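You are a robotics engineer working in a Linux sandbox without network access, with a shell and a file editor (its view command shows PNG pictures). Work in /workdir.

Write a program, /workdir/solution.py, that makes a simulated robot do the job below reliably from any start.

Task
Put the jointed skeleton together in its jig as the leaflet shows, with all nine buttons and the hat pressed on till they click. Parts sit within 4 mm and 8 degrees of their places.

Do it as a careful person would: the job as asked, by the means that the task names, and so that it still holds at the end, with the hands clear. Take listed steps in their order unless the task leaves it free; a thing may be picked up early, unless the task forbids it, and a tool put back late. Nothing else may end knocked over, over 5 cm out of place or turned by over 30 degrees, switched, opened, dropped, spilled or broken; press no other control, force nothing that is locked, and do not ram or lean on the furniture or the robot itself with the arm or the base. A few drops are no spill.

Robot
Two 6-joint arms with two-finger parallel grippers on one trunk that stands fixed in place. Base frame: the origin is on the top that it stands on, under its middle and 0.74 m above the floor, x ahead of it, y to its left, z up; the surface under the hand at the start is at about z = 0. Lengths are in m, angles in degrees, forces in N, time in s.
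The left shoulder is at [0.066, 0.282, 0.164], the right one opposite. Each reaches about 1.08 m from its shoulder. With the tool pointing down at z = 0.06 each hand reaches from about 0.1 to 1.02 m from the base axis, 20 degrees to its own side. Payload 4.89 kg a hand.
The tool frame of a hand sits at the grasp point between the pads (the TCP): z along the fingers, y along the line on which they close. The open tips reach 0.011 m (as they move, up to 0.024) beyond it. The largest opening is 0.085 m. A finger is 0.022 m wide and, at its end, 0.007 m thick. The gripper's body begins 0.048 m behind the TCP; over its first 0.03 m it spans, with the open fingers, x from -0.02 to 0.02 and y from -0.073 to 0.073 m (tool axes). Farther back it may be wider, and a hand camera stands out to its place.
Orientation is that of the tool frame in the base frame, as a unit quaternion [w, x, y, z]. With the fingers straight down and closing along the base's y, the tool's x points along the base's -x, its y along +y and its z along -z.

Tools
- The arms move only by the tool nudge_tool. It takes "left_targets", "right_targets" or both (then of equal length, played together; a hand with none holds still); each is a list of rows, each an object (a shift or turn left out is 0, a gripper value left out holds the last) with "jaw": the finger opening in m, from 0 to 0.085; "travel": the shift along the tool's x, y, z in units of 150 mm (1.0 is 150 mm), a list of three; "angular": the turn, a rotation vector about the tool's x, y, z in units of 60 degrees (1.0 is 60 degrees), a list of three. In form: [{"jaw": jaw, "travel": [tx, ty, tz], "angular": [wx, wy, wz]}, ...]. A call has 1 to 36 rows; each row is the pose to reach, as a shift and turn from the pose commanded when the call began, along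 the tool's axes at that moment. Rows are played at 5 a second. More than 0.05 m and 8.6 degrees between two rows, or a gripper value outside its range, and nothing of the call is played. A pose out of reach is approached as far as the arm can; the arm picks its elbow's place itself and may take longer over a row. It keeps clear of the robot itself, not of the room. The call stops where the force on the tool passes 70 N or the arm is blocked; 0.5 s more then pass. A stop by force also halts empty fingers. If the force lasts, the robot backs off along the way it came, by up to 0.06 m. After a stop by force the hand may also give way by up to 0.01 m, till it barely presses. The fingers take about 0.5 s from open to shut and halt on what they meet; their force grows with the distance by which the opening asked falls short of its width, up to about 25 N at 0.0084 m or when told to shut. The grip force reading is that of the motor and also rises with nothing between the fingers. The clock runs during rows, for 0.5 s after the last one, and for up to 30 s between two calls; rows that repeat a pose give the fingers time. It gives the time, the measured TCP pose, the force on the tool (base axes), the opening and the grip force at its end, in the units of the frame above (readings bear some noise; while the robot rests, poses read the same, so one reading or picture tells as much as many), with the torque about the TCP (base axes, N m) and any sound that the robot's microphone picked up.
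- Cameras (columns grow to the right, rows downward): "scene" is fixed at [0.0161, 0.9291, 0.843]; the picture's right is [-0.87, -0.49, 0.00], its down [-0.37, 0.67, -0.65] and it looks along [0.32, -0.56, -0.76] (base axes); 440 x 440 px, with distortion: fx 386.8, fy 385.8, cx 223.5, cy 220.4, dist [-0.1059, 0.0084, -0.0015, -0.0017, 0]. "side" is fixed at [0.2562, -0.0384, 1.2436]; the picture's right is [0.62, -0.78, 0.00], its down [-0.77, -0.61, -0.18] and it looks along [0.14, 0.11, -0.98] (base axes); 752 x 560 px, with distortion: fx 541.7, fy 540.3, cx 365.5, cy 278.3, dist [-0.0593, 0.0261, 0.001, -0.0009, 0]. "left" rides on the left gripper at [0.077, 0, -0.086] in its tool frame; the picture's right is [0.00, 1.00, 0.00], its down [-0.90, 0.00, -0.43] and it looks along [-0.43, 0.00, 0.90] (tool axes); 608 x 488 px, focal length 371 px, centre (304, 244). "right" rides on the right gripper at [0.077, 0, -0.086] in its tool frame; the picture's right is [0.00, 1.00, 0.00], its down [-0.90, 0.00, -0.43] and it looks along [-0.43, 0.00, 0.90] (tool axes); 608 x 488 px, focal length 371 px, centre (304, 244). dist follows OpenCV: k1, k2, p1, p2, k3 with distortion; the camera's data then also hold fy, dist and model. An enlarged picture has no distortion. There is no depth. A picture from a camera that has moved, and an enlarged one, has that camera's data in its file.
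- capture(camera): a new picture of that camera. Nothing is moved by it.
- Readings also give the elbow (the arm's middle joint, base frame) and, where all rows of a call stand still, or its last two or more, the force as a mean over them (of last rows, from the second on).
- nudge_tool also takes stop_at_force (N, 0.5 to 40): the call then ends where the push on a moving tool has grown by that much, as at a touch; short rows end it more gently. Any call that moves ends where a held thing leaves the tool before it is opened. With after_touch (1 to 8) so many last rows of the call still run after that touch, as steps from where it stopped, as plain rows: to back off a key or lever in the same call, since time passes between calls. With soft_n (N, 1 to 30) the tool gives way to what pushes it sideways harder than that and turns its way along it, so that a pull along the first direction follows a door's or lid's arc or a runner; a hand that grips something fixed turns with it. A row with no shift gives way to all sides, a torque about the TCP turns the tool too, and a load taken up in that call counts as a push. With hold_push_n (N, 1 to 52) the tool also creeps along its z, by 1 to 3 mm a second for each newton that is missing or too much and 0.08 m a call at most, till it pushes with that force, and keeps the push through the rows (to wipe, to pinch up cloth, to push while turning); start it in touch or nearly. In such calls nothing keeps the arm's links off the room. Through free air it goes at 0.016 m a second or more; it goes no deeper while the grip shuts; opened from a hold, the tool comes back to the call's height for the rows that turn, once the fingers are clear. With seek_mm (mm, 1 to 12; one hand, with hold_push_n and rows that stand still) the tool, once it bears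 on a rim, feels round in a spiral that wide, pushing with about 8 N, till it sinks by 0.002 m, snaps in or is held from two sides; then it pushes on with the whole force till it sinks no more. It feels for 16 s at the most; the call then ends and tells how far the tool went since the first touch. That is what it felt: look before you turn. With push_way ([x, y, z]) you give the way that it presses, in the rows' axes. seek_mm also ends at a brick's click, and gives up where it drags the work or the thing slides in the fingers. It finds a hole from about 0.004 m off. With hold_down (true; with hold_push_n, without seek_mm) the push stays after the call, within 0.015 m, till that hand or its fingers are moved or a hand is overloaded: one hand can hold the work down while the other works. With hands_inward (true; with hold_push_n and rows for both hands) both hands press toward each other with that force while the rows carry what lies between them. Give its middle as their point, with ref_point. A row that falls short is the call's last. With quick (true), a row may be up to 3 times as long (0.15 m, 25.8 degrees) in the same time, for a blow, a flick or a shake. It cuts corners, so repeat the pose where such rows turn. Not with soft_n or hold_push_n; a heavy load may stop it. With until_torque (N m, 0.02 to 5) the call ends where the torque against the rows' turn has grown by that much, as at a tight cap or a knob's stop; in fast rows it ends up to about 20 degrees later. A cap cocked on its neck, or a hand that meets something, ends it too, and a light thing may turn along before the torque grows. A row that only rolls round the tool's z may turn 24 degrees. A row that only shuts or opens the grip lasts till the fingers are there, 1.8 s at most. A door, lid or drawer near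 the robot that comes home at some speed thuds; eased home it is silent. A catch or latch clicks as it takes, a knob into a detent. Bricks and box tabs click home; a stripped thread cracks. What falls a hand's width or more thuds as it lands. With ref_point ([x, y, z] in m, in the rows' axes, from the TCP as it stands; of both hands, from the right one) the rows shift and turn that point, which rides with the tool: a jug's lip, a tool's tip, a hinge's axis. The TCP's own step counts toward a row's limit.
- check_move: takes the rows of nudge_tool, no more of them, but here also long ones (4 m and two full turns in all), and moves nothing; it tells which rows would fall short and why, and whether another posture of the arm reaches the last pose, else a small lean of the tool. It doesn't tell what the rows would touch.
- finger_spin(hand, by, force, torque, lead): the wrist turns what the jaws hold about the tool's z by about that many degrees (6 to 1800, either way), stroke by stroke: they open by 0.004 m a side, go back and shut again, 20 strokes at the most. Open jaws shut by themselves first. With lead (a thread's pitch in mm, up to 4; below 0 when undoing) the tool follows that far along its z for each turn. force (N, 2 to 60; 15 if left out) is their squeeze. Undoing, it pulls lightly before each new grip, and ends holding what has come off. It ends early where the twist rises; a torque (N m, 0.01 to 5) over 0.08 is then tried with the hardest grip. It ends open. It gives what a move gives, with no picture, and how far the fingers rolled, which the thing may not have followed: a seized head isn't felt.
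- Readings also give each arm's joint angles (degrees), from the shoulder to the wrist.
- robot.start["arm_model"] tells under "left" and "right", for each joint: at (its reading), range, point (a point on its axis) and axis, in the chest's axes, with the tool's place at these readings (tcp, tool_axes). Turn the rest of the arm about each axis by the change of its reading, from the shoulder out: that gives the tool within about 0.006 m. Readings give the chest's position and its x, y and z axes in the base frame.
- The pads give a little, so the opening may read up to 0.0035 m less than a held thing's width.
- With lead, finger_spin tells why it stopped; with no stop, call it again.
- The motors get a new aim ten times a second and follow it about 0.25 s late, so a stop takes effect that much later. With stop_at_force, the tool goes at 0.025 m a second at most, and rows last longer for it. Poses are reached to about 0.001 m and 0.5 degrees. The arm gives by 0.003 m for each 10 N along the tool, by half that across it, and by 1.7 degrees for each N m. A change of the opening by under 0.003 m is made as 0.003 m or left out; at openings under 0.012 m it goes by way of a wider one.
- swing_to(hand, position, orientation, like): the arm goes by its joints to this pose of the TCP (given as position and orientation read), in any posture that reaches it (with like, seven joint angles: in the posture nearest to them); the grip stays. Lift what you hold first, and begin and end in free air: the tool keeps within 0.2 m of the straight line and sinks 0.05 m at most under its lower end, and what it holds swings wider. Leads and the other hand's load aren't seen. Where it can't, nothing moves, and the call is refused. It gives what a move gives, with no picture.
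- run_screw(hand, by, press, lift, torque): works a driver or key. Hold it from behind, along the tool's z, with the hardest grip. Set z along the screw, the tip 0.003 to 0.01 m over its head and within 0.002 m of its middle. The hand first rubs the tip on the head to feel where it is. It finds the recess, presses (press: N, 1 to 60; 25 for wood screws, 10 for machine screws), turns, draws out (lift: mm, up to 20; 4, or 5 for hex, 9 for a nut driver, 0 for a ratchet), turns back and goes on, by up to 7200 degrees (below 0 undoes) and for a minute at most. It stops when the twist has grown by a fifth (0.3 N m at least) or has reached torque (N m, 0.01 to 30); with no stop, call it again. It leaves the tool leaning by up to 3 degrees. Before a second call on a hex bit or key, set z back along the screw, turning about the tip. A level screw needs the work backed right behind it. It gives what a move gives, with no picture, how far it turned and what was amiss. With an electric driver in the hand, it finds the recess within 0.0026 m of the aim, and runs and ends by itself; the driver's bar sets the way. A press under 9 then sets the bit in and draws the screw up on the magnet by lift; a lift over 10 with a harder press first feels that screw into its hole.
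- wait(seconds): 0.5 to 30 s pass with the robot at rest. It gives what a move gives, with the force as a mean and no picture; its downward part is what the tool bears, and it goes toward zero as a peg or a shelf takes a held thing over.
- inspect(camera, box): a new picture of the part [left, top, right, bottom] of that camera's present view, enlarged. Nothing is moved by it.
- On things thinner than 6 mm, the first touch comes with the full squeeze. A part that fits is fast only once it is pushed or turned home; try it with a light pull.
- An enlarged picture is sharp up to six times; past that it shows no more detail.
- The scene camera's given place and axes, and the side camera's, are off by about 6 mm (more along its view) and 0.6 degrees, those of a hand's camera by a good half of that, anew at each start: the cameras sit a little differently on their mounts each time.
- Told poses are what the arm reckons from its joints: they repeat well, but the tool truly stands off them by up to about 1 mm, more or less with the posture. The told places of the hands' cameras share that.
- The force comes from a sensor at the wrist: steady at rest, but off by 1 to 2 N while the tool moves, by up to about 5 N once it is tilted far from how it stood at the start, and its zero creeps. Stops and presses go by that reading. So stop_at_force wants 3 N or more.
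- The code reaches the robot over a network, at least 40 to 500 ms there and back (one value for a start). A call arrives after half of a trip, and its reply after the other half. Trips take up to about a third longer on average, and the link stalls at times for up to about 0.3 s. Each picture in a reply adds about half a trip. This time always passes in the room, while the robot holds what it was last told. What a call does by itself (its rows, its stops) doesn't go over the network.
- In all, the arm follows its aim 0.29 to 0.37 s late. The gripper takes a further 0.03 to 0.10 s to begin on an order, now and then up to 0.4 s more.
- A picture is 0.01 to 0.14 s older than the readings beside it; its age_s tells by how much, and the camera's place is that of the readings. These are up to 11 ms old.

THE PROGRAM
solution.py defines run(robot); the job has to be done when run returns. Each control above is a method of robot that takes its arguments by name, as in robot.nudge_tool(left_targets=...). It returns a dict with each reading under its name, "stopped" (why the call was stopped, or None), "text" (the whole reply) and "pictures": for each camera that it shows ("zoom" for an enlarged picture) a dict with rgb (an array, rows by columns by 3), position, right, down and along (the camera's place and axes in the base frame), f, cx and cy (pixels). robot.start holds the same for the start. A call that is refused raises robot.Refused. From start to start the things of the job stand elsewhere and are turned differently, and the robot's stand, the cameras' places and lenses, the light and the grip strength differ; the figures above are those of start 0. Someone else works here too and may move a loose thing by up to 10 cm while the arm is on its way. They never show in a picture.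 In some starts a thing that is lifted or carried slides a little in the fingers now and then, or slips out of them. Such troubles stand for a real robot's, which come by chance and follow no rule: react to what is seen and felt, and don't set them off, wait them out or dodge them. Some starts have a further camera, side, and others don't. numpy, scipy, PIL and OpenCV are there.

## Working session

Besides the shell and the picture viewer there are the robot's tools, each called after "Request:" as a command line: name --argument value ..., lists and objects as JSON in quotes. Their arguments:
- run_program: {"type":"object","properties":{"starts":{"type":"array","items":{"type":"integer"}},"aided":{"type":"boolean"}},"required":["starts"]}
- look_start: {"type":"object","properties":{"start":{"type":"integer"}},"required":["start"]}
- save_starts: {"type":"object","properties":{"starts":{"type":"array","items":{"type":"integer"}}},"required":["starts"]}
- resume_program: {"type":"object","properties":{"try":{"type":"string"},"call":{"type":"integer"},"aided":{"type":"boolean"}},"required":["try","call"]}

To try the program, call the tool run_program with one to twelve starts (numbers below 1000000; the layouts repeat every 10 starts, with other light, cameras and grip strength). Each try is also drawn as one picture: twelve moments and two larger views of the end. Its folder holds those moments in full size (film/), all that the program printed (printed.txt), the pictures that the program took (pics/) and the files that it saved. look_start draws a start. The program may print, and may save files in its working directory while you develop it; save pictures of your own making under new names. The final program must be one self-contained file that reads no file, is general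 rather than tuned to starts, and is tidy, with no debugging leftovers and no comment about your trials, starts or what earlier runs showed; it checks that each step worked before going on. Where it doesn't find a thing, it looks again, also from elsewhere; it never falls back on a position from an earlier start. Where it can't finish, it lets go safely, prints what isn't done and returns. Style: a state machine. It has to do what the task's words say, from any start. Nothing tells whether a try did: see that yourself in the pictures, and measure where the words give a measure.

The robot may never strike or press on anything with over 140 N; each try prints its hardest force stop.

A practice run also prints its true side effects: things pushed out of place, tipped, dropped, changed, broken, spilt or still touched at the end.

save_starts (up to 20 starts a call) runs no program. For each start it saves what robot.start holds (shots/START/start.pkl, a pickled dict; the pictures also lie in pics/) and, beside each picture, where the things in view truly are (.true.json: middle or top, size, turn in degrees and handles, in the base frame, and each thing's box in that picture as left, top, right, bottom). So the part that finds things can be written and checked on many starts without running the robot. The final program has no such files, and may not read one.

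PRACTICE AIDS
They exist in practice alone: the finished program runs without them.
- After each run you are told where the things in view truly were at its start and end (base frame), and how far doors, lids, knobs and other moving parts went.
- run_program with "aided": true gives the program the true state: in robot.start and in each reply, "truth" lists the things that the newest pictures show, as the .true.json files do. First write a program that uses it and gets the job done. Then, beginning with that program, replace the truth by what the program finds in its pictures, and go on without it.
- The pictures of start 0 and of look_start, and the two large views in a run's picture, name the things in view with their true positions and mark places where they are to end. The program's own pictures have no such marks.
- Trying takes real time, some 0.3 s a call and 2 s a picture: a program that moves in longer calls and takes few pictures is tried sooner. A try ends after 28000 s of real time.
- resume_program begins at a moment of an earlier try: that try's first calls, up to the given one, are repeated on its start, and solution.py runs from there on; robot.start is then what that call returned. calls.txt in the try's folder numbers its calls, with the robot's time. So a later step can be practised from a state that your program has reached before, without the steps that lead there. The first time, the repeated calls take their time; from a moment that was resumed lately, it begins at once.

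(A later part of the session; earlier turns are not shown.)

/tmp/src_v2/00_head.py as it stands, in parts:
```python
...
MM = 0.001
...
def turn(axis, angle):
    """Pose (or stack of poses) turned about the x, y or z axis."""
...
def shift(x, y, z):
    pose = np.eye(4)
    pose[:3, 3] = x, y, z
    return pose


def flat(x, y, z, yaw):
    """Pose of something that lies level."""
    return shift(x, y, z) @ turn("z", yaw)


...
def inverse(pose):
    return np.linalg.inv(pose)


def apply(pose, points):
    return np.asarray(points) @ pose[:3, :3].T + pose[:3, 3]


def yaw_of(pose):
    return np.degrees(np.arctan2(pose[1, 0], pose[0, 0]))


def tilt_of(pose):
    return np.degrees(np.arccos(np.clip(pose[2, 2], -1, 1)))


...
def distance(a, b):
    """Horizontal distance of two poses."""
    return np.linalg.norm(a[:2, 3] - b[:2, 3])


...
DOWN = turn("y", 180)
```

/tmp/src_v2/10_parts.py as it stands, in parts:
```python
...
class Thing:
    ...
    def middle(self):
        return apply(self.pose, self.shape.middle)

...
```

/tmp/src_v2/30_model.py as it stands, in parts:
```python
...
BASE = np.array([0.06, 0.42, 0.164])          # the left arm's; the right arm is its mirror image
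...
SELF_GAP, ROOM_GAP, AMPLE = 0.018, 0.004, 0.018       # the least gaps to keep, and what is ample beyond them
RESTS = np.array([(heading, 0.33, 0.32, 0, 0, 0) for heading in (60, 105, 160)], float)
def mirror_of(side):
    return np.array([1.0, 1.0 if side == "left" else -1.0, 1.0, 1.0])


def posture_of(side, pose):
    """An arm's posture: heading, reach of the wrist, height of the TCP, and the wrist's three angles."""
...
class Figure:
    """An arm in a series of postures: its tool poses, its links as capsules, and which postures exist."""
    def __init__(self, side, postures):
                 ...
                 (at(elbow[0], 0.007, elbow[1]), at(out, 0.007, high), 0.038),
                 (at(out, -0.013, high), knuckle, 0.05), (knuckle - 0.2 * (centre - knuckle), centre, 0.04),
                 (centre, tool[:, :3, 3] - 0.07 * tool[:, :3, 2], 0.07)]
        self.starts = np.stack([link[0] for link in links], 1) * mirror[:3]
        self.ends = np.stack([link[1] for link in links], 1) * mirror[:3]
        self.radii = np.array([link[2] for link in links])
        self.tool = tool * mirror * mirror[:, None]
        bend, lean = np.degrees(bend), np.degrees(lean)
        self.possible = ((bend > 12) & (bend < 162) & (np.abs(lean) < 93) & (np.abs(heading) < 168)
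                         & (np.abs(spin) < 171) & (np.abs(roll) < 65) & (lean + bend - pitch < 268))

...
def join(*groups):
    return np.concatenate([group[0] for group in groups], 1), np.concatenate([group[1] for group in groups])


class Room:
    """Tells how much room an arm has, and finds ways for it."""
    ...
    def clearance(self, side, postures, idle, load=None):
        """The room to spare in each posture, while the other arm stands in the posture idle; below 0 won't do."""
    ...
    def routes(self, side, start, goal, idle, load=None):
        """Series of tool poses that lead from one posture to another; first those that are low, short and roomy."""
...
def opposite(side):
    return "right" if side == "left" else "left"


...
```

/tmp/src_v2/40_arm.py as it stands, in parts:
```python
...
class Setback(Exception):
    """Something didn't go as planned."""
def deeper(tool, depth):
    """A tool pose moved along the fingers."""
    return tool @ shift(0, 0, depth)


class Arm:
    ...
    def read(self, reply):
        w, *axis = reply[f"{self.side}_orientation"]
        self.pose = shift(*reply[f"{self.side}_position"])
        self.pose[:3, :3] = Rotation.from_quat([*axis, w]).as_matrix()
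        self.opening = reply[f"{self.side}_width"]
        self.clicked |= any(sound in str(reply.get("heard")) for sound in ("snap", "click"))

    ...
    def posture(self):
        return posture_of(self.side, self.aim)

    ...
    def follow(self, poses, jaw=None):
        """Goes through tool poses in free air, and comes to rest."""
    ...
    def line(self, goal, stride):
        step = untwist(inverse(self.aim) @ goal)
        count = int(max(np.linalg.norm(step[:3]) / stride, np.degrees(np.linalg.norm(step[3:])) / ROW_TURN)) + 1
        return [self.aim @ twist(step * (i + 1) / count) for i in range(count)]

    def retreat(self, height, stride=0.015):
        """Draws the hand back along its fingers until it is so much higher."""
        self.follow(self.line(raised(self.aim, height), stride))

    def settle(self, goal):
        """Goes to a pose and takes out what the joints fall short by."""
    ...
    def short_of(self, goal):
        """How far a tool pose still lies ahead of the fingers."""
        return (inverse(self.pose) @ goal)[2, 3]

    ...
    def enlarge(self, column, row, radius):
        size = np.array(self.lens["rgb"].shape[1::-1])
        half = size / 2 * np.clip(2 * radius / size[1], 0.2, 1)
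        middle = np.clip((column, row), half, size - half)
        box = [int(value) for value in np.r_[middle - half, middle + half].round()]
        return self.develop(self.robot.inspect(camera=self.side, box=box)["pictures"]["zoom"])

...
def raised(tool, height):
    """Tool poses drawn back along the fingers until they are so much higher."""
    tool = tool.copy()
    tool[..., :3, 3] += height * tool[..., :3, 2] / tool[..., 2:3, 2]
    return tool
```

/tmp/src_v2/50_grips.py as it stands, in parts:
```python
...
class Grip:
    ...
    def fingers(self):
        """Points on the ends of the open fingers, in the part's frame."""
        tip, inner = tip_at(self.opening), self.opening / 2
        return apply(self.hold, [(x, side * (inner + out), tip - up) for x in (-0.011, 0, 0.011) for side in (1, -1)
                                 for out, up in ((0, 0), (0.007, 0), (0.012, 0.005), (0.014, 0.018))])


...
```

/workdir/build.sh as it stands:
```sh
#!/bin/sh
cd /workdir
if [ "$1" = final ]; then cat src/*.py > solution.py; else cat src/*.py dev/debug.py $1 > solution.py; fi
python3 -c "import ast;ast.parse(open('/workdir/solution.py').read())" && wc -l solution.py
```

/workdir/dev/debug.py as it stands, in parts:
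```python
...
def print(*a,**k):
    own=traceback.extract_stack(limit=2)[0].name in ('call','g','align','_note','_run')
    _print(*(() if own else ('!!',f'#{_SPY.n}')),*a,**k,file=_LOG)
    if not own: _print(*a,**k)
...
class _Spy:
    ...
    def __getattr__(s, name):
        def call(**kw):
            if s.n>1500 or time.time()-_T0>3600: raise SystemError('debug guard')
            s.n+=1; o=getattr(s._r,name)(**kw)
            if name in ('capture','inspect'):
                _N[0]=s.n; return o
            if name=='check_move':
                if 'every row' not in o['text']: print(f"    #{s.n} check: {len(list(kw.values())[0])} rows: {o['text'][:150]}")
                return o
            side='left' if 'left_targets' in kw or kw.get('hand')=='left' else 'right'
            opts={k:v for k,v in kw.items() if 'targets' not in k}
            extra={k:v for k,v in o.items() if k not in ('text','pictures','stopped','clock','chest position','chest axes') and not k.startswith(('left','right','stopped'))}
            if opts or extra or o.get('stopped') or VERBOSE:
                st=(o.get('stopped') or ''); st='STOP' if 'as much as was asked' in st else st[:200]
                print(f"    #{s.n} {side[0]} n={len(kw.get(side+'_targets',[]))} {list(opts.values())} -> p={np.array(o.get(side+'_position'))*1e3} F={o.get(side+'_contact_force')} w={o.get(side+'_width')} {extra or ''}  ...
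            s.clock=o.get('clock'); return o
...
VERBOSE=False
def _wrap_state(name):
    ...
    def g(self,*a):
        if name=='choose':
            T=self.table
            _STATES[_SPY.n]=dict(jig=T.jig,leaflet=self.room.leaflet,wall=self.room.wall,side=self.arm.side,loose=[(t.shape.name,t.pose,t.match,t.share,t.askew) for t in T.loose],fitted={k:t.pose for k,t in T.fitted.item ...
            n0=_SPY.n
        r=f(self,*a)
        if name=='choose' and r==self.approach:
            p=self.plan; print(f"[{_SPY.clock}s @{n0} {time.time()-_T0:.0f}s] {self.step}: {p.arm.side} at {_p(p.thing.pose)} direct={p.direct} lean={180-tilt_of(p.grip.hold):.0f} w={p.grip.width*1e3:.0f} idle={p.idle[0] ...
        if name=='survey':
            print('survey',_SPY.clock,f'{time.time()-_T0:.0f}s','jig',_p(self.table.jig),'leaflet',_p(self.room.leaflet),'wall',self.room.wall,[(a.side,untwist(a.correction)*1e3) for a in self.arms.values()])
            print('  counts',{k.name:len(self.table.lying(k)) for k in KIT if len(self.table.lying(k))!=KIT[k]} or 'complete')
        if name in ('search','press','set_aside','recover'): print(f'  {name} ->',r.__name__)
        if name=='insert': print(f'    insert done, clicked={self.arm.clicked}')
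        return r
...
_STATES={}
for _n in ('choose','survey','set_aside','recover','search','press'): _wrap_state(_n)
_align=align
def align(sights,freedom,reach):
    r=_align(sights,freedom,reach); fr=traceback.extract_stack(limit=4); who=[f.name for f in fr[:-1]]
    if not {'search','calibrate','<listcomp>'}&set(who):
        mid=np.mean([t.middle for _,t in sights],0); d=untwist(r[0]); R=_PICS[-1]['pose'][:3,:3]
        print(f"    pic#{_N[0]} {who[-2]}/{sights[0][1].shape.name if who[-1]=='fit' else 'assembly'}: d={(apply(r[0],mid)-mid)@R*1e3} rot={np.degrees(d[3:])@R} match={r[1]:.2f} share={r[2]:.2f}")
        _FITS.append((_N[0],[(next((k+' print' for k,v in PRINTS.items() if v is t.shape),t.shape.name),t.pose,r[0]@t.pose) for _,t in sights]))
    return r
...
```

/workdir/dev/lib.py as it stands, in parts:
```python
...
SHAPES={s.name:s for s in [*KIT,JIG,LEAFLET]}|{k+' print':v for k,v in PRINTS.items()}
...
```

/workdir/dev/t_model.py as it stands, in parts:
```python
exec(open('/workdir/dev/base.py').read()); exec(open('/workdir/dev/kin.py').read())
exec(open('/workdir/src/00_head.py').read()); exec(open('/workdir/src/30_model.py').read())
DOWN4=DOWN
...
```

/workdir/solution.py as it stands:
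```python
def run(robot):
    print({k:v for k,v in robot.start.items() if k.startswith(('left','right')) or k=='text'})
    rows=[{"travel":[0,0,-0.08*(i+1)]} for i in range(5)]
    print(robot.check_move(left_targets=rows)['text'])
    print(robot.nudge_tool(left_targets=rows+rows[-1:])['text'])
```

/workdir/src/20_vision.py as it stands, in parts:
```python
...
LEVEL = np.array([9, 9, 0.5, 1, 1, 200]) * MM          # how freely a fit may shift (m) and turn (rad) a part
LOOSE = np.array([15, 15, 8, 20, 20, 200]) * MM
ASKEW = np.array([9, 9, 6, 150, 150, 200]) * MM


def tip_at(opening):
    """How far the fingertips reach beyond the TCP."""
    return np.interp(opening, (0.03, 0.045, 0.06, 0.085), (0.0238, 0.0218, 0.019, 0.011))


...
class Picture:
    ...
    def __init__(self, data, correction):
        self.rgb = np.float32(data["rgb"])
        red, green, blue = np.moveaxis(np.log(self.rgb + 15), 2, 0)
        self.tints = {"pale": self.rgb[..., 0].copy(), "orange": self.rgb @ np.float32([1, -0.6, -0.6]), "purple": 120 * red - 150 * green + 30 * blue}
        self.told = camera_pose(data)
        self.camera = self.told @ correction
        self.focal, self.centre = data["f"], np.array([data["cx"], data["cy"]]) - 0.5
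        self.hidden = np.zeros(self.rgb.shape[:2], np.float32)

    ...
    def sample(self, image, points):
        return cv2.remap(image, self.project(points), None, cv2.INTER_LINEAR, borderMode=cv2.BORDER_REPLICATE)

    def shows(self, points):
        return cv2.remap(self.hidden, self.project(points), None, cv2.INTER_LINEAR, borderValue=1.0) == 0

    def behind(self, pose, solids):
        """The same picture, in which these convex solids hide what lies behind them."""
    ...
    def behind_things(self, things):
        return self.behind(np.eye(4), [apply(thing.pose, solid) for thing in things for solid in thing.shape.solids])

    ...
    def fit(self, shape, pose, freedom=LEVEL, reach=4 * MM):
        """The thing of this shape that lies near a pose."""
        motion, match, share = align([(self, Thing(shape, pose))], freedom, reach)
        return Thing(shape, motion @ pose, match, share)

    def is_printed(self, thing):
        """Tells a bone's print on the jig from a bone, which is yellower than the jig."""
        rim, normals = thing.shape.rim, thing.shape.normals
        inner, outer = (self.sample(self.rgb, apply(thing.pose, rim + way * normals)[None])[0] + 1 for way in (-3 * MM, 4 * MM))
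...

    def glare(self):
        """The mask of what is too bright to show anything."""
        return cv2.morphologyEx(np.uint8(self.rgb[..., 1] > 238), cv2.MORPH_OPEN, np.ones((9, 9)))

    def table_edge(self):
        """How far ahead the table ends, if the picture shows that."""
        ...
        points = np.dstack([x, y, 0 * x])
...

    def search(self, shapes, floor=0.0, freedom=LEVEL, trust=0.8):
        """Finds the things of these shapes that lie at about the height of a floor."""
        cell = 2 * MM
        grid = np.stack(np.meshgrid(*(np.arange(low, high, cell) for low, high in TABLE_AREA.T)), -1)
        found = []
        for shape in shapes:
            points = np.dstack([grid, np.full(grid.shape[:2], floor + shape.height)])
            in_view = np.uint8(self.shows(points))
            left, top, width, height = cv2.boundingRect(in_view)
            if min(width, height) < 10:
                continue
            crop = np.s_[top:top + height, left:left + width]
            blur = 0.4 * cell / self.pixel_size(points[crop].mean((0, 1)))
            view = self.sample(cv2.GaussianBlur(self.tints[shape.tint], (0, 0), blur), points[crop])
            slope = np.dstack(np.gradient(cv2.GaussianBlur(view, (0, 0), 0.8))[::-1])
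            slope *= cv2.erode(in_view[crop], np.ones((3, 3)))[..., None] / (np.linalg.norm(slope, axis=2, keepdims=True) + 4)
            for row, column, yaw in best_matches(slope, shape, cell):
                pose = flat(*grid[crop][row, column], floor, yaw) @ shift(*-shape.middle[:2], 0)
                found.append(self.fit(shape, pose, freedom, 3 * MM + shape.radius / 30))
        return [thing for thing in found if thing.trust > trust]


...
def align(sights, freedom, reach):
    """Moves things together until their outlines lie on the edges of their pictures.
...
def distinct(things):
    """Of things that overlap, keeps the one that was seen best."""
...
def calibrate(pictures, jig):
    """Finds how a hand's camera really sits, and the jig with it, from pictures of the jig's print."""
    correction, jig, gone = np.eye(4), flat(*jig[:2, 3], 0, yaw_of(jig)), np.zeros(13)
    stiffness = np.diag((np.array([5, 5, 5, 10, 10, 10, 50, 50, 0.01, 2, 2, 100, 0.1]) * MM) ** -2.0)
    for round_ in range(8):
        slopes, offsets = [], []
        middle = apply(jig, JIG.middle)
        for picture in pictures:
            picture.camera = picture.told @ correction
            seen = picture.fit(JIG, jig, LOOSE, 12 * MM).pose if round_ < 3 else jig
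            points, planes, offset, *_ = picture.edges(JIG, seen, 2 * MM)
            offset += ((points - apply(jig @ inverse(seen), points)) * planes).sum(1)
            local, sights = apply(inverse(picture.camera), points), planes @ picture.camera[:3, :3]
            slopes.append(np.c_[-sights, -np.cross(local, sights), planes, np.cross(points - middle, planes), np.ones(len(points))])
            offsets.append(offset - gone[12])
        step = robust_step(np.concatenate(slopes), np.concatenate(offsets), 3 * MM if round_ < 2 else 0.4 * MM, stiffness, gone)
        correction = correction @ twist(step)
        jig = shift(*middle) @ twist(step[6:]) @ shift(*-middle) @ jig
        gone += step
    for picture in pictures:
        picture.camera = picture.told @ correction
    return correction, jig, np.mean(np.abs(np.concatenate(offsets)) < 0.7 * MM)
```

```bash
cd /workdir; python3 - <<'E'
import re
p='src/20_vision.py'; s=open(p).read()
s=s.replace('''        self.tints = {"pale": self.rgb[..., 0].copy(), "orange": self.rgb @ np.float32([1, -0.6, -0.6]), "purple": 120 * red - 150 * green + 30 * blue}
''','''        self.tints = {"pale": self.rgb[..., 0].copy(), "orange": self.rgb @ ORANGE, "purple": 120 * red - 150 * green + 30 * blue}
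''')
s=s.replace('''ASKEW = np.array([9, 9, 6, 150, 150, 200]) * MM
''','''ASKEW = np.array([9, 9, 6, 150, 150, 200]) * MM
ORANGE = np.float32([1, -0.6, -0.6])
''')
s=s.replace('''    def glare(self):''','''    def is_orange(self, thing):
        """Tells a button from other round things, such as the skull's eyes."""
        colours = self.sample(self.rgb, apply(thing.pose, thing.shape.solids[0] * (0.7, 0.7, 1))[None])[0]
        return np.percentile(colours @ ORANGE / (colours[:, 0] + 10), 85) > 0.35

    def glare(self):''')
s=s.replace('''        return [thing for thing in found if thing.trust > trust]''','''        return [thing for thing in found if thing.trust > trust and (thing.shape is not BUTTON or self.is_orange(thing))]''')
open(p,'w').write(s)
p='src/30_model.py'; s=open(p).read()
s=s.replace("(bend > 12)","(bend > 25)")
open(p,'w').write(s)
E
cat > src/55_table.py <<'E'


# ---------------------------------------------------------------- what lies on the table

class Table:
    """What is known of the jig, the parts that lie about and the parts that are fitted."""

    def __init__(self):
        self.jig = None
        self.loose = []
        self.fitted = {}                                  # by their steps

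    @property
    def plate(self):
        return Thing(JIG_PLATE, self.jig)

    def lying(self, shape):
        return [thing for thing in self.loose if thing.shape is shape]

    @property
    def complete(self):
        shapes = Counter(thing.shape for thing in [*self.loose, *self.fitted.values()])
        return all(shapes[shape] >= count for shape, count in KIT.items())

    def note(self, picture):
        """Adds the things that a picture shows lying flat on the table."""
        found = picture.behind_things(self.fitted.values()).search(KIT)
        self.loose = distinct([thing for thing in found if self.plate.gap(thing.outline).min() > -4 * MM] + self.loose)

    def note_stray(self, picture, shape):
        """Adds a part that has come to lie on the jig, or askew on something else."""
        picture = picture.behind_things([*self.fitted.values(), *self.lying(shape)])
        found = [thing for floor in (0.005, 0.015, 0.025) for thing in picture.search([shape], floor, ASKEW, 0.7)
                 if -3 * MM < thing.middle[2] - shape.height < 0.04 and not (shape.tint == "pale" and picture.is_printed(thing))]
        for thing in distinct(found)[:1]:
            thing.askew = True
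            self.loose.append(thing)

    def sights(self, picture):
        """What a picture may show of the prints and the fitted bones, each with what lies above it masked."""
        sights = []
        things = [*self.fitted.values(), *(Thing(shape, self.jig) for name, shape in PRINTS.items() if name not in self.fitted)]
        for layer in (3, 2, 1, 0):
            level = [thing for thing in things if round(thing.pose[2, 3] / PLATE) == layer]
            sights += [(picture, thing) for thing in level if layer < 3]
            picture = picture.behind_things(level)
        return sights

    def offset(self, picture):
        """Where the assembly is in a picture, as a motion from where it is noted."""
        motion, match, _ = align(self.sights(picture), np.array([1, 1, 0.4, 1, 1, 4]) * MM, 2.5 * MM)
        return motion if match > 0.5 else np.eye(4)

    def remeasure(self, picture):
        """Notes anew just where each fitted bone lies."""
        offset = self.offset(picture)
        for masked, thing in self.sights(picture):
            seen = masked.fit(thing.shape, offset @ thing.pose, SEATED, 2.5 * MM)
            if seen.trust > 0.7:
                thing.pose = levelled(inverse(offset) @ seen.pose, thing.pose[2, 3])

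    def peg(self, joint):
        part, index = JOINTS[joint]
        return apply(self.fitted[part].pose, self.fitted[part].shape.pegs[index])[:2]

    def seats(self, step):
        """The poses, all as good as each other, in which a step's part is to end."""
        if step in SLOTS:
            return [self.jig @ SLOTS[step][1]]
        if step in LINKS:
            upper, lower = (self.peg(joint) for joint in LINKS[step][1:])
            yaw = np.degrees(np.arctan2(*(upper - lower)[::-1]))
            return [flat(*(upper + lower) / 2, JIG_TOP + PLATE, yaw + side) for side in (90, -90)]
        if step == "skull":
            head = apply(self.jig, (0, 0.049, 0))[:2] - self.peg("neck")
            return [flat(*self.peg("neck"), JIG_TOP + PLATE, np.degrees(np.arctan2(head[1], head[0])) - 90)]
        if step == "hat":
            return [self.fitted["skull"].pose @ shift(*SKULL.pegs[0, :2], PLATE)]
        return [flat(*self.peg(step.removesuffix(" button")), JIG_TOP + 2.05 * PLATE, yaw) for yaw in range(0, 360, 30)]

    def crowding(self, thing, grips):
        """How far the open fingers stay from everything else, for each grip."""
        points = apply(thing.pose, np.array([grip.fingers for grip in grips]))
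        gaps = np.minimum(points[..., 2] + 2 * MM, 0.02)
        for other in [*self.loose, *self.fitted.values(), self.plate]:
            if other is not thing and other.gap(thing.middle) < thing.shape.radius + 0.06:
                over = points[..., 2] - other.pose[2, 3] - other.shape.height
                gaps = np.minimum(gaps, np.maximum(other.gap(points), over + 2 * MM))
        return gaps.min(1)

    def free_spots(self, shape, near):
        """For each open place on the table, the nearest first, the ways in which a part can lie there with room all round."""
        places = [(x, y) for x in np.arange(0.2, 0.62, 0.03) for y in np.arange(-0.6, 0.61, 0.03)
                  if np.hypot(x - BASE[0], abs(y) - BASE[1]) > 0.3]
        for margin in (0.03, 0.016):
            for x, y in sorted(places, key=lambda place: np.linalg.norm(place - near[:2, 3])):
                others = [other for other in (self.plate, *self.loose) if other.gap(np.array([x, y, 0])) < shape.radius + margin]
                things = [Thing(shape, flat(x, y, 0, yaw_of(near) + yaw) @ shift(*-shape.middle[:2], 0)) for yaw in range(0, 360, 45)]
                things = [thing for thing in things if all(other.gap(thing.outline).min() > margin for other in others)]
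                if things:
                    yield things
E
python3 - <<'E'
p='/workdir/src/00_head.py'; s=open(p).read()
s=s.replace('''def tilt_of(pose):''','''def levelled(pose, z=0.0):
    return flat(*pose[:2, 3], z, yaw_of(pose))


def tilt_of(pose):''')
open(p,'w').write(s)
p='/workdir/src/20_vision.py'; s=open(p).read()
s=s.replace('''ORANGE = np.float32''','''SEATED = np.array([2, 2, 0.1, 0.5, 0.5, 40]) * MM
ORANGE = np.float32''')
s=s.replace("np.eye(4), flat(*jig[:2, 3], 0, yaw_of(jig)), np.zeros(13)","np.eye(4), levelled(jig), np.zeros(13)")
open(p,'w').write(s)
E
cat > src/60_job.py <<'E'


# ---------------------------------------------------------------- the job

def view(x, y, z, yaw, pitch=0):
    return flat(x, y, z, yaw) @ turn("y", pitch) @ DOWN


def mirrored(side, pose):
    mirror = mirror_of(side)
    return pose * mirror * mirror[:, None]


JIG_SEARCH = [view(0.36, y, 0.42, 0, 15) for y in (0.05, -0.2, 0.25)]
JIG_VIEWS = [(90, -90, 0.34, 0), (50, -60, 0.13, 0), (0, -60, 0.14, 90), (10, -130, 0.14, -90), (-50, -120, 0.13, 180),
             (-40, -80, 0.3, 180)]                        # u, v, height and yaw, from the jig's origin
OVERVIEWS = [(0, -115, 0.24, 0), (0, -115, 0.24, 180)]
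SURVEY = [view(0.2, 0.17, 0.36, -140, 10), view(0.5, 0.53, 0.38, 0, 5), view(0.36, 0.46, 0.38, 165, 5)]
SECOND_SURVEY = [view(0.58, 0.3, 0.38, 45, 5), view(0.4, 0.64, 0.3, 10, 10), view(0.27, 0.66, 0.3, 150, 0),
                 view(0.26, 0.16, 0.32, -160, 5), view(0.56, 0.05, 0.38, 0, 10), view(0.36, 0.2, 0.34, 20, 10)]
LOOK, CARRY = 0.06, 0.048                                 # heights for a look at a part, and of a carried part
TRIES = 24                                                # fresh starts and setbacks, for each step


@dataclass(eq=False)
class Plan:
    thing: Thing
    arm: Arm
    grip: Grip
    idle: np.ndarray                                      # the posture in which the other arm waits
    offers: int                                           # how often the part may be offered to its seat; 0: only set aside
    cost: float

    @property
    def tool(self):
        return self.thing.pose @ self.grip.hold


def lift_from(pose):
    """How far a part is lifted from a pose to be carried."""
    return max(CARRY - pose[2, 3], 0.026)


def tightness(spare):
    """The cost of having only so much room to spare."""
    return np.where(spare > 0, 12 * np.maximum(1 - spare / AMPLE, 0), np.inf)


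class Job:
    """The state machine. Each state is a method that returns the next state, or None at the end."""

    def __init__(self, robot):
        self.robot = robot
        self.arms = {side: Arm(robot, side) for side in ("left", "right")}
        self.arm = self.arms["left"]                      # the one at work
        self.room, self.table = Room(), Table()
        self.step = self.plan = None
        self.hold = None                                  # the tool's pose in the frame of the part that it holds
        self.seat = self.goal = None                      # where that part is to go: as noted, and as the hand sees it
        self.lost_at = None                               # where a part was last known to be
        self.measured = False                             # the pegs have been measured since anything went wrong
        self.tries = Counter()                            # by step
        self.failures = Counter()                         # by step, arm and grip

    def run(self):
        state = self.begin
        while state:
            try:
                state = state()
            except (Setback, self.robot.Refused) as setback:
                print(f"{self.step or 'Setting up'}: {setback}")
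                state = None if state == self.finish else self.recover if self.may_try() else self.finish
        missing = [step for step in STEPS if step not in self.table.fitted]
        print(f"Not done: {', '.join(missing)}." if missing else "The skeleton is put together.")

    def may_try(self):
        self.tries[self.step] += 1 if self.step else TRIES // 4
        return self.tries[self.step] < TRIES

    @property
    def shape(self):
        return STEPS[self.step]

    @property
    def load(self):
        """The held part as balls in the tool's frame."""
        if self.hold is None:
            return None
        centres = apply(inverse(self.hold), self.shape.rim[::20] - (0, 0, self.shape.height / 2))
        return np.c_[centres, np.full(len(centres), 0.012)]

    # ------------------------------------------------------------ getting about

    def other(self, arm):
        return self.arms[opposite(arm.side)]

    def travel(self, arm, pose, opening=None, then=()):
        """Takes a hand to a pose, if the robot allows a way there and on through further poses. Tells whether it does."""
        for poses in self.room.routes(arm.side, arm.posture, posture_of(arm.side, pose), self.other(arm).posture, self.load):
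            if arm.allows([*poses, *then]):
                arm.follow(poses, opening)
                return True
            if then and arm.allows(poses):
                break
        return False

    def rest(self, arm, posture=RESTS[0]):
        there = np.abs((arm.posture - posture) / (2, 0.01, 0.01, 3, 3, 3)).max() < 1
        return there or self.travel(arm, Figure(arm.side, posture).tool[0])

    def spare(self, arm, tools, idle=RESTS[0], load=None):
        """The least clearance over each series of tool poses (the last axis of poses)."""
        postures = posture_of(arm.side, tools.reshape(-1, 4, 4))
        return self.room.clearance(arm.side, postures, idle, load).reshape(tools.shape[:-2]).min(-1)

    # ------------------------------------------------------------ looking

    def look_from(self, arm, pose):
        """A picture from a pose, or None if the hand can't get there."""
        if self.spare(arm, pose[None]) < 0 or not self.rest(self.other(arm)) or not self.travel(arm, pose, 0.085):
            return None
        self.arm = arm
        return arm.picture()

    def over_jig(self, u, v, height, yaw):
        return view(*apply(self.table.jig, (u * MM, v * MM, 0))[:2], height, yaw)

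    def beside_leaflet(self, picture):
        return picture.behind(self.room.leaflet, LEAFLET.solids)

    def look_round(self, arm, pose):
        """Notes what can be seen from a pose. Enlarged pictures are exposed anew, so they show what glare hides."""
        picture = self.look_from(arm, pose)
        if picture is None:
            return None
        picture = self.beside_leaflet(picture)
        self.table.note(picture)
        glare = picture.glare() * (picture.hidden == 0)
        for _ in range(5):
            density = cv2.blur(np.float32(glare), (130, 130), borderType=cv2.BORDER_CONSTANT)
            _, most, _, (column, row) = cv2.minMaxLoc(cv2.GaussianBlur(density, (0, 0), 10))
            if most < 0.08:
                break
            self.table.note(self.beside_leaflet(arm.enlarge(column, row, 95)))
            glare[max(row - 60, 0):row + 60, max(column - 75, 0):column + 75] = 0
        return picture

    def look_for_part(self, arm, pose):
        """Tells whether one more part for the present step can be seen from a pose."""
        known = len(self.table.lying(self.shape))
        picture = self.look_round(arm, pose)
        if picture and len(self.table.lying(self.shape)) <= known:
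            self.table.note_stray(picture, self.shape)
        return len(self.table.lying(self.shape)) > known

    # ------------------------------------------------------------ planning

    def plans_for(self, thing):
        """The better ways to take a thing."""
        grips = GRIPS[thing.shape]
        holds = np.array([grip.hold for grip in grips])
        tools = thing.pose @ holds
        series = np.stack([raised(tools, height) for height in (0, LOOK / 3, LOOK)], 1)
        costs = np.array([grip.cost for grip in grips]) + 2 * np.maximum(3 * MM - self.table.crowding(thing, grips), 0) / MM
        fits = np.array([grip.direct for grip in grips])
        seated = np.array(self.table.seats(self.step))[None] @ holds[fits][:, None]
        seated = np.stack([seated, raised(seated, CARRY)], 2)
        plans = []
        for arm in self.arms.values():
            postures = posture_of(arm.side, tools)
            effort = np.abs(postures[:, 5]) / 200 + postures[:, 1] + (arm is not self.arm)
            effort += [3 * self.failures[self.step, arm, grip] for grip in grips]
            for rank, idle in enumerate(RESTS):
                spare, onward = self.spare(arm, series, idle), np.full(len(grips), np.inf)
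                if spare.max() > 0 and not thing.askew:
                    onward[fits] = tightness(self.spare(arm, seated, idle).max(1)) / 2
                total = costs + effort + 0.5 * rank + tightness(spare) + np.minimum(onward, 8)
                plans += [Plan(thing, arm, grips[i], idle, 3 * (onward[i] < 8), total[i]) for i in np.argsort(total)[:12] if spare[i] > 0]
                if total.min() < 3 or spare.max() < -0.5:
                    break
        return sorted(plans, key=lambda plan: plan.cost)

    # ------------------------------------------------------------ the states

    def begin(self):
        for arm in self.arms.values():
            arm.follow(arm.line(shift(0, 0, max(0.36 - arm.pose[2, 3], 0)) @ arm.aim, 0.03))
        return self.find_jig

    def find_jig(self):
        for arm in self.arms.values():
            for pose in JIG_SEARCH:
                picture = self.look_from(arm, mirrored(arm.side, pose))
                for thing in distinct(picture.search([JIG], freedom=LOOSE)) if picture else []:
                    self.table.jig = levelled(thing.pose)
                    return self.survey
        raise Setback("the jig isn't to be seen")

    def survey(self):
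        """Each hand in turn calibrates its camera on the jig and looks over its side of the table."""
        edges = []
        for arm in self.arms.values():
            pictures = []
            for place in JIG_VIEWS:
                picture = self.look_from(arm, self.over_jig(*place))
                pictures += [picture] if picture else []
                if picture and self.room.leaflet is None:
                    self.room.leaflet = next((thing.pose for thing in distinct(picture.search([LEAFLET], freedom=LOOSE))), None)
            if len(pictures) < 4 or self.room.leaflet is None:
                raise Setback("the jig or the leaflet isn't seen from enough sides")
            arm.correction, jig, match = calibrate(pictures, self.table.jig)
            if match < 0.8:
                raise Setback("the pictures of the jig don't agree")
            self.table.jig = levelled(jig)
            self.room.leaflet = levelled(pictures[0].fit(LEAFLET, self.room.leaflet, LOOSE, 8 * MM).pose)
            for picture in (pictures[0], pictures[-1]):
                self.table.note(self.beside_leaflet(picture))
            pictures = [self.look_round(arm, mirrored(arm.side, pose)) for pose in SURVEY]
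            edges += [picture.table_edge() for picture in pictures if picture]
        self.room.wall = min(filter(None, edges), default=self.room.wall)
        for arm in (self.arm, self.other(self.arm)):
            for pose in SECOND_SURVEY:
                if not self.table.complete:
                    self.look_round(arm, mirrored(arm.side, pose))
        return self.choose

    def choose(self):
        """Takes up the next step of the leaflet, and brings a hand over a part for it."""
        self.plan = None
        self.step = next((step for step in STEPS if step not in self.table.fitted), None)
        if self.step is None or not self.may_try():
            return self.finish
        if self.step not in SLOTS and not self.measured:
            return self.measure
        plans = [plan for thing in self.table.lying(self.shape) for plan in self.plans_for(thing)]
        for plan in sorted(plans, key=lambda plan: (not plan.thing.askew, plan.cost))[:60]:
            descent = [raised(plan.tool, height) for height in np.linspace(LOOK, 0, 6)]
            if self.rest(self.other(plan.arm), plan.idle) and self.travel(plan.arm, descent[0], plan.grip.opening, descent):
                self.plan, self.arm = plan, plan.arm
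                return self.approach
        return self.search

    def measure(self):
        """Measures the fitted bones against each other, and so their pegs."""
        self.measured = True
        for arm in (self.arm, self.other(self.arm)):
            for place in OVERVIEWS:
                picture = self.look_from(arm, self.over_jig(*place))
                if picture:
                    self.table.remeasure(picture)
                    return self.choose
        return self.choose

    def search(self):
        """Looks from further places until a part for the step shows."""
        for arm in (self.arm, self.other(self.arm)):
            poses = [self.over_jig(*place) for place in OVERVIEWS] + [mirrored(arm.side, pose) for pose in SURVEY + SECOND_SURVEY]
            if any(self.look_for_part(arm, pose) for pose in poses):
                return self.choose
        print(f"{self.step}: no part for it is found within reach")
        return self.finish

    def look_nearby(self):
        """Looks for a part that has been moved or has slipped, from over its last place."""
        place, self.lost_at = self.lost_at[:2], None
        away = place - (BASE * mirror_of(self.arm.side)[:3])[:2]
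        x, y = place + away * (np.clip(np.linalg.norm(away), 0.3, 0.8) / np.linalg.norm(away) - 1)
        for height, yaws in ((0.2, (0, 45, -45, 90, -90)), (0.3, (180, 135, -135, 90, -90))):
            poses = [view(x, y, height, yaw_of(self.arm.aim @ DOWN) + yaw) for yaw in yaws]
            pose = next((pose for pose in poses if self.spare(self.arm, pose[None]) > AMPLE / 2), None)
            if pose is not None and self.look_for_part(self.arm, pose):
                break
        return self.choose

    def approach(self):
        """Looks closely whether the part still lies as noted, and just how."""
        thing = self.plan.thing
        picture = self.arm.picture(thing.middle, thing.shape.radius + 0.03)
        level = picture.fit(thing.shape, levelled(thing.pose), LEVEL, 5 * MM)
        askew = picture.fit(thing.shape, thing.pose, ASKEW, 6 * MM)
        was_askew, thing.askew = thing.askew, askew.match > level.match + 0.15 or thing.askew and askew.pose[2, 3] > 4 * MM
        seen = askew if thing.askew else level
        if seen.match < 0.65 or seen.share < 0.3:
            self.table.loose.remove(thing)
            self.lost_at = thing.middle
            raise Setback("the part is no longer where it was")
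        if thing.shape is BUTTON:
            seen.pose = flat(*seen.pose[:3, 3], yaw_of(thing.pose))
        thing.pose = seen.pose if thing.askew else levelled(seen.pose)
        return self.grasp if thing.askew == was_askew else self.choose

    def grasp(self):
        arm, plan, tool = self.arm, self.plan, self.plan.tool
        doubt = 3 * MM if plan.thing.askew else 0
        arm.settle(raised(tool, self.shape.height + 3 * MM + doubt))
        arm.feel(deeper(tool, doubt), 6, 2.5 * MM)
        self.lost_at = plan.thing.middle
        if arm.short_of(tool) > 3 * MM + doubt:
            raise Setback("the fingers met something on the way down")
        arm.grip(0)
        if not -4.5 * MM < arm.opening - plan.grip.width < 2 * MM:
            self.table.loose.remove(plan.thing)
            raise Setback("the fingers didn't close on the part")
        along, _, depth = (inverse(tool) @ arm.pose)[:3, 3]
        self.hold, self.lost_at = plan.grip.hold @ shift(along, 0, depth), None
        self.table.loose.remove(plan.thing)
        arm.retreat(lift_from(plan.thing.pose))
        return self.carry if plan.offers else self.set_aside

    def set_aside(self):
        """Lays the held part on a free spot, from which it can be taken in a grip that suits the jig."""
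        arm = self.arm
        self.plan.offers = 0
        for roomy in (True, False):
            for things in self.table.free_spots(self.shape, arm.pose @ inverse(self.hold)):
                tools = np.array([thing.pose for thing in things]) @ self.hold
                series = np.stack([raised(tools, CARRY), tools], 1)
                costs = tightness(self.spare(arm, series, self.plan.idle, self.load))
                best = np.argmin(costs + np.abs(posture_of(arm.side, tools)[:, 5] - arm.posture[5]) / 400)
                if costs[best] == np.inf or roomy and not any(plan.offers and plan.cost < 10 for plan in self.plans_for(things[best])):
                    continue
                if self.travel(arm, series[best, 0], then=[tools[best]]):
                    arm.follow(arm.line(raised(tools[best], 0.02), 0.015))
                    arm.feel(deeper(tools[best], 8 * MM), 3, 2.5 * MM)
                    self.table.loose.append(things[best])
                    self.release()
                    return self.choose
        print(f"{self.step}: there is no free spot on the table")
        return self.finish

    def release(self):
        self.arm.grip(self.arm.opening + 2 * PLAY)
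        self.hold = None
        self.arm.retreat(LOOK, 0.025)

    def carry(self):
        """Takes the part over its seat."""
        arm, seats = self.arm, self.table.seats(self.step)
        self.plan.offers -= 1
        tools = np.array(seats) @ self.hold
        series = np.stack([raised(tools, lift_from(seats[0])), tools], 1)
        costs = tightness(self.spare(arm, series, self.plan.idle, self.load))
        for i in np.argsort(costs + np.abs(posture_of(arm.side, tools)[:, 5] - arm.posture[5]) / 40):
            if costs[i] < np.inf and self.travel(arm, series[i, 0], then=[tools[i]]):
                self.seat = seats[i]
                return self.sight
        self.plan.offers = 0
        raise Setback("there is no clear way to the jig")

    def sight(self):
        """Measures how the part lies in the fingers, and where its seat is."""
        arm, shape = self.arm, self.shape
        picture = arm.picture()
        freedom = np.array([2, 2, 0.3, 1, 1, 0.1] if shape is BUTTON else [3, 3, 0.4, 8, 8, 20]) * MM
        held = picture.fit(shape, arm.pose @ inverse(self.hold), freedom, 3 * MM)
        if held.match < (0.65 if self.tries[self.step] < 3 else 0.3):     # if it is so again, that is the light
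            self.plan.offers = 0
            raise Setback("the part doesn't lie right in the fingers")
        self.hold = inverse(held.pose) @ arm.pose
        self.goal = self.table.offset(picture.behind_things([held])) @ self.seat
        return self.insert

    def insert(self):
        arm, tool = self.arm, self.goal @ self.hold
        snaps = self.shape in (BUTTON, HAT)
        arm.clicked = False
        arm.settle(raised(tool, 0.011 if self.step in SLOTS else 0.009 if snaps else 0.017))
        arm.feel(deeper(tool, 2 * MM), 7)
        if arm.short_of(tool) > 3 * MM and not (snaps and arm.clicked):
            raise Setback("the part doesn't go down on its seat")
        if snaps and not arm.clicked:
            arm.feel(deeper(tool, 7 * MM), 25)
        self.release()
        return self.press if snaps and not arm.clicked else self.check

    def press(self):
        """Presses a part that hasn't clicked yet with the tips of the shut fingers."""
        arm = self.arm
        top = self.goal @ shift(0, 0, 11 * MM if self.shape is BUTTON else PLATE)
        tool = view(*top[:2, 3], top[2, 3] + tip_at(0), yaw_of(arm.aim @ DOWN))
        arm.grip(0)
        arm.settle(raised(tool, 0.01))
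        arm.feel(deeper(tool, 0.013), 40)
        arm.retreat(LOOK, 0.025)
        arm.grip(self.plan.grip.opening)
        return self.check

    def check(self):
        """Looks whether the part lies in its seat, and notes just how."""
        shape, picture = self.shape, self.arm.picture()
        offset = self.table.offset(picture.behind(self.seat, shape.solids))
        free = picture.fit(shape, offset @ self.seat, np.array([3, 3, 2, 30, 30, 50]) * MM, 3 * MM)
        pose = inverse(offset) @ picture.fit(shape, offset @ self.seat, SEATED, 3 * MM).pose
        there = free.match > 0.6 and distance(pose, self.seat) < 3 * MM and tilt_of(free.pose) < 3
        if not there and not (self.arm.clicked and shape in (BUTTON, HAT)):
            self.lost_at = self.seat[:3, 3]
            raise Setback("the part isn't in its place")
        self.table.fitted[self.step] = Thing(shape, levelled(pose, self.seat[2, 3]) if there else self.seat)
        return self.choose

    def recover(self):
        """Gets the hand clear after a setback. A part that is still held is offered again or laid down, a lost one looked for."""
        arm, plan = self.arm, self.plan
        if self.step is None:
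            return self.begin
        if plan is None:
            return self.choose
        self.failures[self.step, arm, plan.grip] += 1
        if self.hold is not None:
            self.measured = False
            arm.grip(0)
            part = arm.pose @ inverse(self.hold)
            if arm.opening > plan.grip.width / 2:
                arm.retreat(max(CARRY - part[2, 3], 0))
                return self.carry if plan.offers else self.set_aside
            self.hold, self.lost_at = None, apply(part, self.shape.middle)
        self.plan = None
        if arm.pose[2, 3] < 0.075:
            arm.grip(max(arm.opening + PLAY, plan.grip.opening))
            arm.retreat(LOOK)
        return self.choose if self.lost_at is None else self.look_nearby

    def finish(self):
        """Lets go of what may still be held, and takes both hands clear."""
        if self.hold is not None:
            self.arm.feel(raised(self.arm.aim, -(self.arm.pose @ inverse(self.hold))[2, 3]), 4)
            self.release()
        for arm in (self.arm, self.other(self.arm)):
            self.rest(arm)


def run(robot):
    Job(robot).run()
E
cat > dev/t_plan.py <<'E'
exec(open('/workdir/dev/lib.py').read())
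# dry run of the planner on known and random layouts
class Fake:
    Refused=KeyError
class FArm(Arm):
    def __init__(s,robot,side):
        s.side=side; s.aim=s.pose=Figure(side,RESTS[0]).tool[0]; s.opening=0.085; s.clicked=False; s.rows=0; s.high=0
    def allows(s,p): return True
    def play(s,poses,jaw=None,**o):
        s.aim=s.pose=poses[-1]; s.rows+=len(poses)
        if JOB.hold is not None: s.high=max(s.high,max(p[2,3] for p in poses))
    def grip(s,o): s.opening=JOB.plan.grip.width if o==0 else o
    def feel(s,goal,force,stride=0): s.aim=s.pose=goal if JOB.hold is None else deeper(goal,-8*MM)
Arm=FArm
class Dry(Job):
    def begin(s): return s.choose
    def measure(s): s.measured=True; return s.choose
    def search(s):
        for t in s.table.lying(s.shape): s.notes.append(f'NOPLAN {s.step} {t.middle[:2].round(3)} y{yaw_of(t.pose):.0f}')
        s.table.fitted[s.step]=Thing(s.shape,s.table.seats(s.step)[0]); return s.choose
    def approach(s):
        p=s.plan
        if p.cost>9 or not p.offers: s.notes.append(f'{s.step}@{p.thing.middle[:2].round(2)}{p.arm.side[0]} l{180-tilt_of(p.grip.hold):.0f} c{p.cost:.0f}{"" if p.offers else "*"}')
        return s.grasp
    def sight(s):
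        s.arm.aim=s.arm.pose=raised(s.seat@s.hold,LOOK); s.hold=None; s.table.fitted[s.step]=Thing(s.shape,s.seat); return s.choose
def dry(S,loose):
    global JOB
    JOB=j=Dry(Fake()); j.notes=[]; j.table.jig=S['jig']; j.room.leaflet=S['leaflet']; j.room.wall=S['wall']; j.table.loose=loose
    t0=time.time(); j.run(); print('   ',f'{time.time()-t0:.0f}s rows',sum(a.rows for a in j.arms.values()),'high',round(max(a.high for a in j.arms.values()),2),'; '.join(j.notes),flush=True)
LY=pickle.load(open('/tmp/layouts.pkl','rb'))
def scatter(S,rng):
    loose=[]; plate=Thing(JIG_PLATE,S['jig'])
    for shape,count in KIT.items():
        for _ in range(count):
            while True:
                t=Thing(shape,flat(rng.uniform(0.08,S['wall']-0.07),rng.uniform(-0.7,0.7),0,rng.uniform(0,360))@shift(*-shape.middle[:2],0)); o=t.outline
                l=apply(inverse(S['leaflet']),o)
                if plate.gap(o).min()>0.012 and all(u.gap(o).min()>0.02 for u in loose) and np.hypot(o[:,0]-0.06,abs(o[:,1])-0.42).min()>0.093 and np.hypot(o[:,0],o[:,1]).min()>0.1 \
                   and (np.maximum(-l[:,0],abs(l[:,1])-0.213).min()>0.02) and o[:,0].max()<S['wall']-0.05 and o[:,0].min()>0.04: break
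            loose.append(t)
    return loose
if sys.argv[1]=='known':
    for run,S in LY.items():
        print(run,end=' '); loose=[Thing(SHAPES[a],b,*c) for a,b,*c in S['loose']]
        loose=[t for t in loose if not(t.shape is BUTTON and any(u.shape is SKULL and u.gap(t.middle)<0 for u in loose))]
        dry(S,loose)
else:
    for seed in range(int(sys.argv[1]),int(sys.argv[2])):
        rng=np.random.default_rng(seed); S=dict(list(LY.values())[seed%9])
        if seed%3==0: S['jig']=flat(0.295,rng.choice([-0.056,0.044,0.144]),0,0); S['leaflet']=flat(0.52,S['jig'][1,3]-0.09,0,0)
        print(seed,S['jig'][:2,3].round(3),end=' '); dry(S,scatter(S,rng))
E
timeout 550 python3 dev/t_plan.py known
```

```text
019_start0 The skeleton is put together.
    16s rows 1222 high 0.08 right forearm@[0.14 0.62]l l15 c11*; right knee button@[ 0.09 -0.32]r l45 c26*; hat@[ 0.16 -0.33]l l0 c11
019_start22 The skeleton is put together.
    12s rows 1038 high 0.08 skull@[ 0.17 -0.1 ]r l0 c9*
019_start3 The skeleton is put together.
    16s rows 1187 high 0.08 left shin@[0.22 0.47]l l30 c12*; right hip button@[ 0.18 -0.36]l l0 c11; left knee button@[0.66 0.3 ]l l30 c14*; right knee button@[ 0.15 -0.36]r l45 c25*
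019_start34 The skeleton is put together.
    13s rows 969 high 0.2 right forearm@[ 0.58 -0.16]l l0 c10; left shin@[0.24 0.56]l l15 c11*
019_start25 The skeleton is put together.
    16s rows 1173 high 0.08 rib cage@[0.24 0.46]l l30 c11*; right upper arm@[ 0.28 -0.44]r l15 c11*; right knee button@[ 0.65 -0.15]l l15 c11*
019_start6 The skeleton is put together.
    11s rows 1041 high 0.2 right knee button@[ 0.13 -0.31]r l30 c12*
019_start27 The skeleton is put together.
    11s rows 1018 high 0.08 left knee button@[0.2  0.39]r l0 c10; right knee button@[0.68 0.37]l l30 c13*; hat@[ 0.17 -0.32]l l0 c11
019_start28 The skeleton is put together.
    13s rows 1059 high 0.08 left shin@[0.22 0.52]l l15 c10*; right knee button@[0.17 0.38]l l45 c20*
019_start9 The skeleton is put together.
    11s rows 959 high 0.08 left shin@[0.67 0.35]l l15 c11*
```

```bash
cd /workdir; (timeout 560 python3 dev/t_plan.py 0 14 > /tmp/p1.txt 2>&1 &) ; timeout 560 python3 dev/t_plan.py 14 28 > /tmp/p2.txt 2>&1; sleep 20; cat /tmp/p1.txt /tmp/p2.txt | grep -v "^ *[0-9]*s rows [0-9]* high [0-9.]* *$" | sed 's/The skeleton is put together.//' | python3 -c "
import sys,re
for l in sys.stdin:
    if re.match(r'\d+ \[',l): print(l.strip(),end=' ')
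    else:
        head=re.match(r'\s*(\d+s rows \d+ high [\d.]+)',l); ps=[p for p in l.strip().split('; ') if 'NOPLAN' in p or not re.search(r'c(9|1[0-9])\*?$',p)]
        print(head.group(1) if head else '',ps, l.count('*'))
"
python3 - <<'E'
p='/workdir/dev/debug.py'; s=open(p).read()
s=s.replace("direct={p.direct}","offers={p.offers}")
s=s.replace("extra={k:v for k,v in o.items() if k not in (","extra={k:v for k,v in o.items() if k not in ('head pan, tilt',")
s=s.replace("            if opts or extra or o.get('stopped') or VERBOSE:","            if 'out of reach' in o['text']: print('    #%d'%s.n,[l for l in o['text'].split('\\n') if 'out of reach' in l][0][:200])\n            if opts or extra or o.get('stopped') or VERBOSE:")
s=s.replace("if name in ('search','press','set_aside','recover'): print(f'  {name} ->',r.__name__)","if name in ('search','press','set_aside','recover','measure','look_nearby'): print(f'  #{_SPY.n} {name} ->',r.__name__)")
s=s.replace("('choose','survey','set_aside','recover','search','press')","('choose','survey','set_aside','recover','search','press','measure','look_nearby')")
s=s.replace("if not {'search','calibrate','<listcomp>'}&set(who):","if not {'search','calibrate','<listcomp>','note_stray'}&set(who):")
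open(p,'w').write(s)
p='/workdir/dev/mkresume.py'; s=open(p).read()
open(p,'w').write(s)
E
```

```text
0 [0.295 0.144] 13s rows 1204 high 0.08 [] 1
1 [0.346 0.194] 12s rows 1396 high 0.08 ['right knee button@[ 0.13 -0.34]r l45 c24*'] 3
2 [0.295 0.144] 11s rows 1434 high 0.08 ['right knee button@[ 0.13 -0.34]r l45 c26*'] 5
3 [0.295 0.144] 13s rows 1196 high 0.08 [] 4
4 [0.345 0.194] 10s rows 1310 high 0.36 [] 4
5 [0.344 0.194] 10s rows 1286 high 0.08 ['right knee button@[0.13 0.5 ]l l45 c25*'] 3
6 [0.295 0.044] 14s rows 1180 high 0.08 [] 1
7 [0.346 0.193] 13s rows 1210 high 0.08 [] 2
8 [0.345 0.144] 10s rows 1131 high 0.08 [] 1
9 [0.295 0.044] 17s rows 1352 high 0.08 [] 4
10 [0.346 0.194] 16s rows 1153 high 0.08 [] 4
11 [0.295 0.144] 15s rows 1360 high 0.08 [] 3
12 [0.295 0.044] 20s rows 1362 high 0.08 [] 5
13 [0.345 0.194] 14s rows 1017 high 0.2 [] 2
14 [0.344 0.194] rib cage: there is no clear way to the jig  [''] 0
18s rows 1291 high 0.36 [] 3
15 [0.295 0.144] 15s rows 1174 high 0.08 [] 1
16 [0.346 0.193] 12s rows 1091 high 0.08 [] 3
17 [0.345 0.144] 13s rows 1380 high 0.08 [] 3
18 [0.295 0.144] 12s rows 1296 high 0.08 [] 3
19 [0.346 0.194] 14s rows 1200 high 0.08 [] 4
20 [0.295 0.144] 17s rows 1201 high 0.08 [] 3
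21 [ 0.295 -0.056] 19s rows 1661 high 0.2 [] 8
22 [0.345 0.194] 13s rows 1072 high 0.08 [] 0
23 [0.344 0.194] 19s rows 1490 high 0.08 [] 5
24 [0.295 0.044] 12s rows 1354 high 0.08 [] 3
25 [0.346 0.193] 21s rows 1292 high 0.08 [] 2
26 [0.345 0.144] 19s rows 1196 high 0.08 [] 2
27 [ 0.295 -0.056] 11s rows 1206 high 0.08 [] 1
```

```bash
cd /workdir; rm -rf runs/00* runs/01[0-7]* runs/019_start41/pics; ./build.sh
```

```text
1425 solution.py
```

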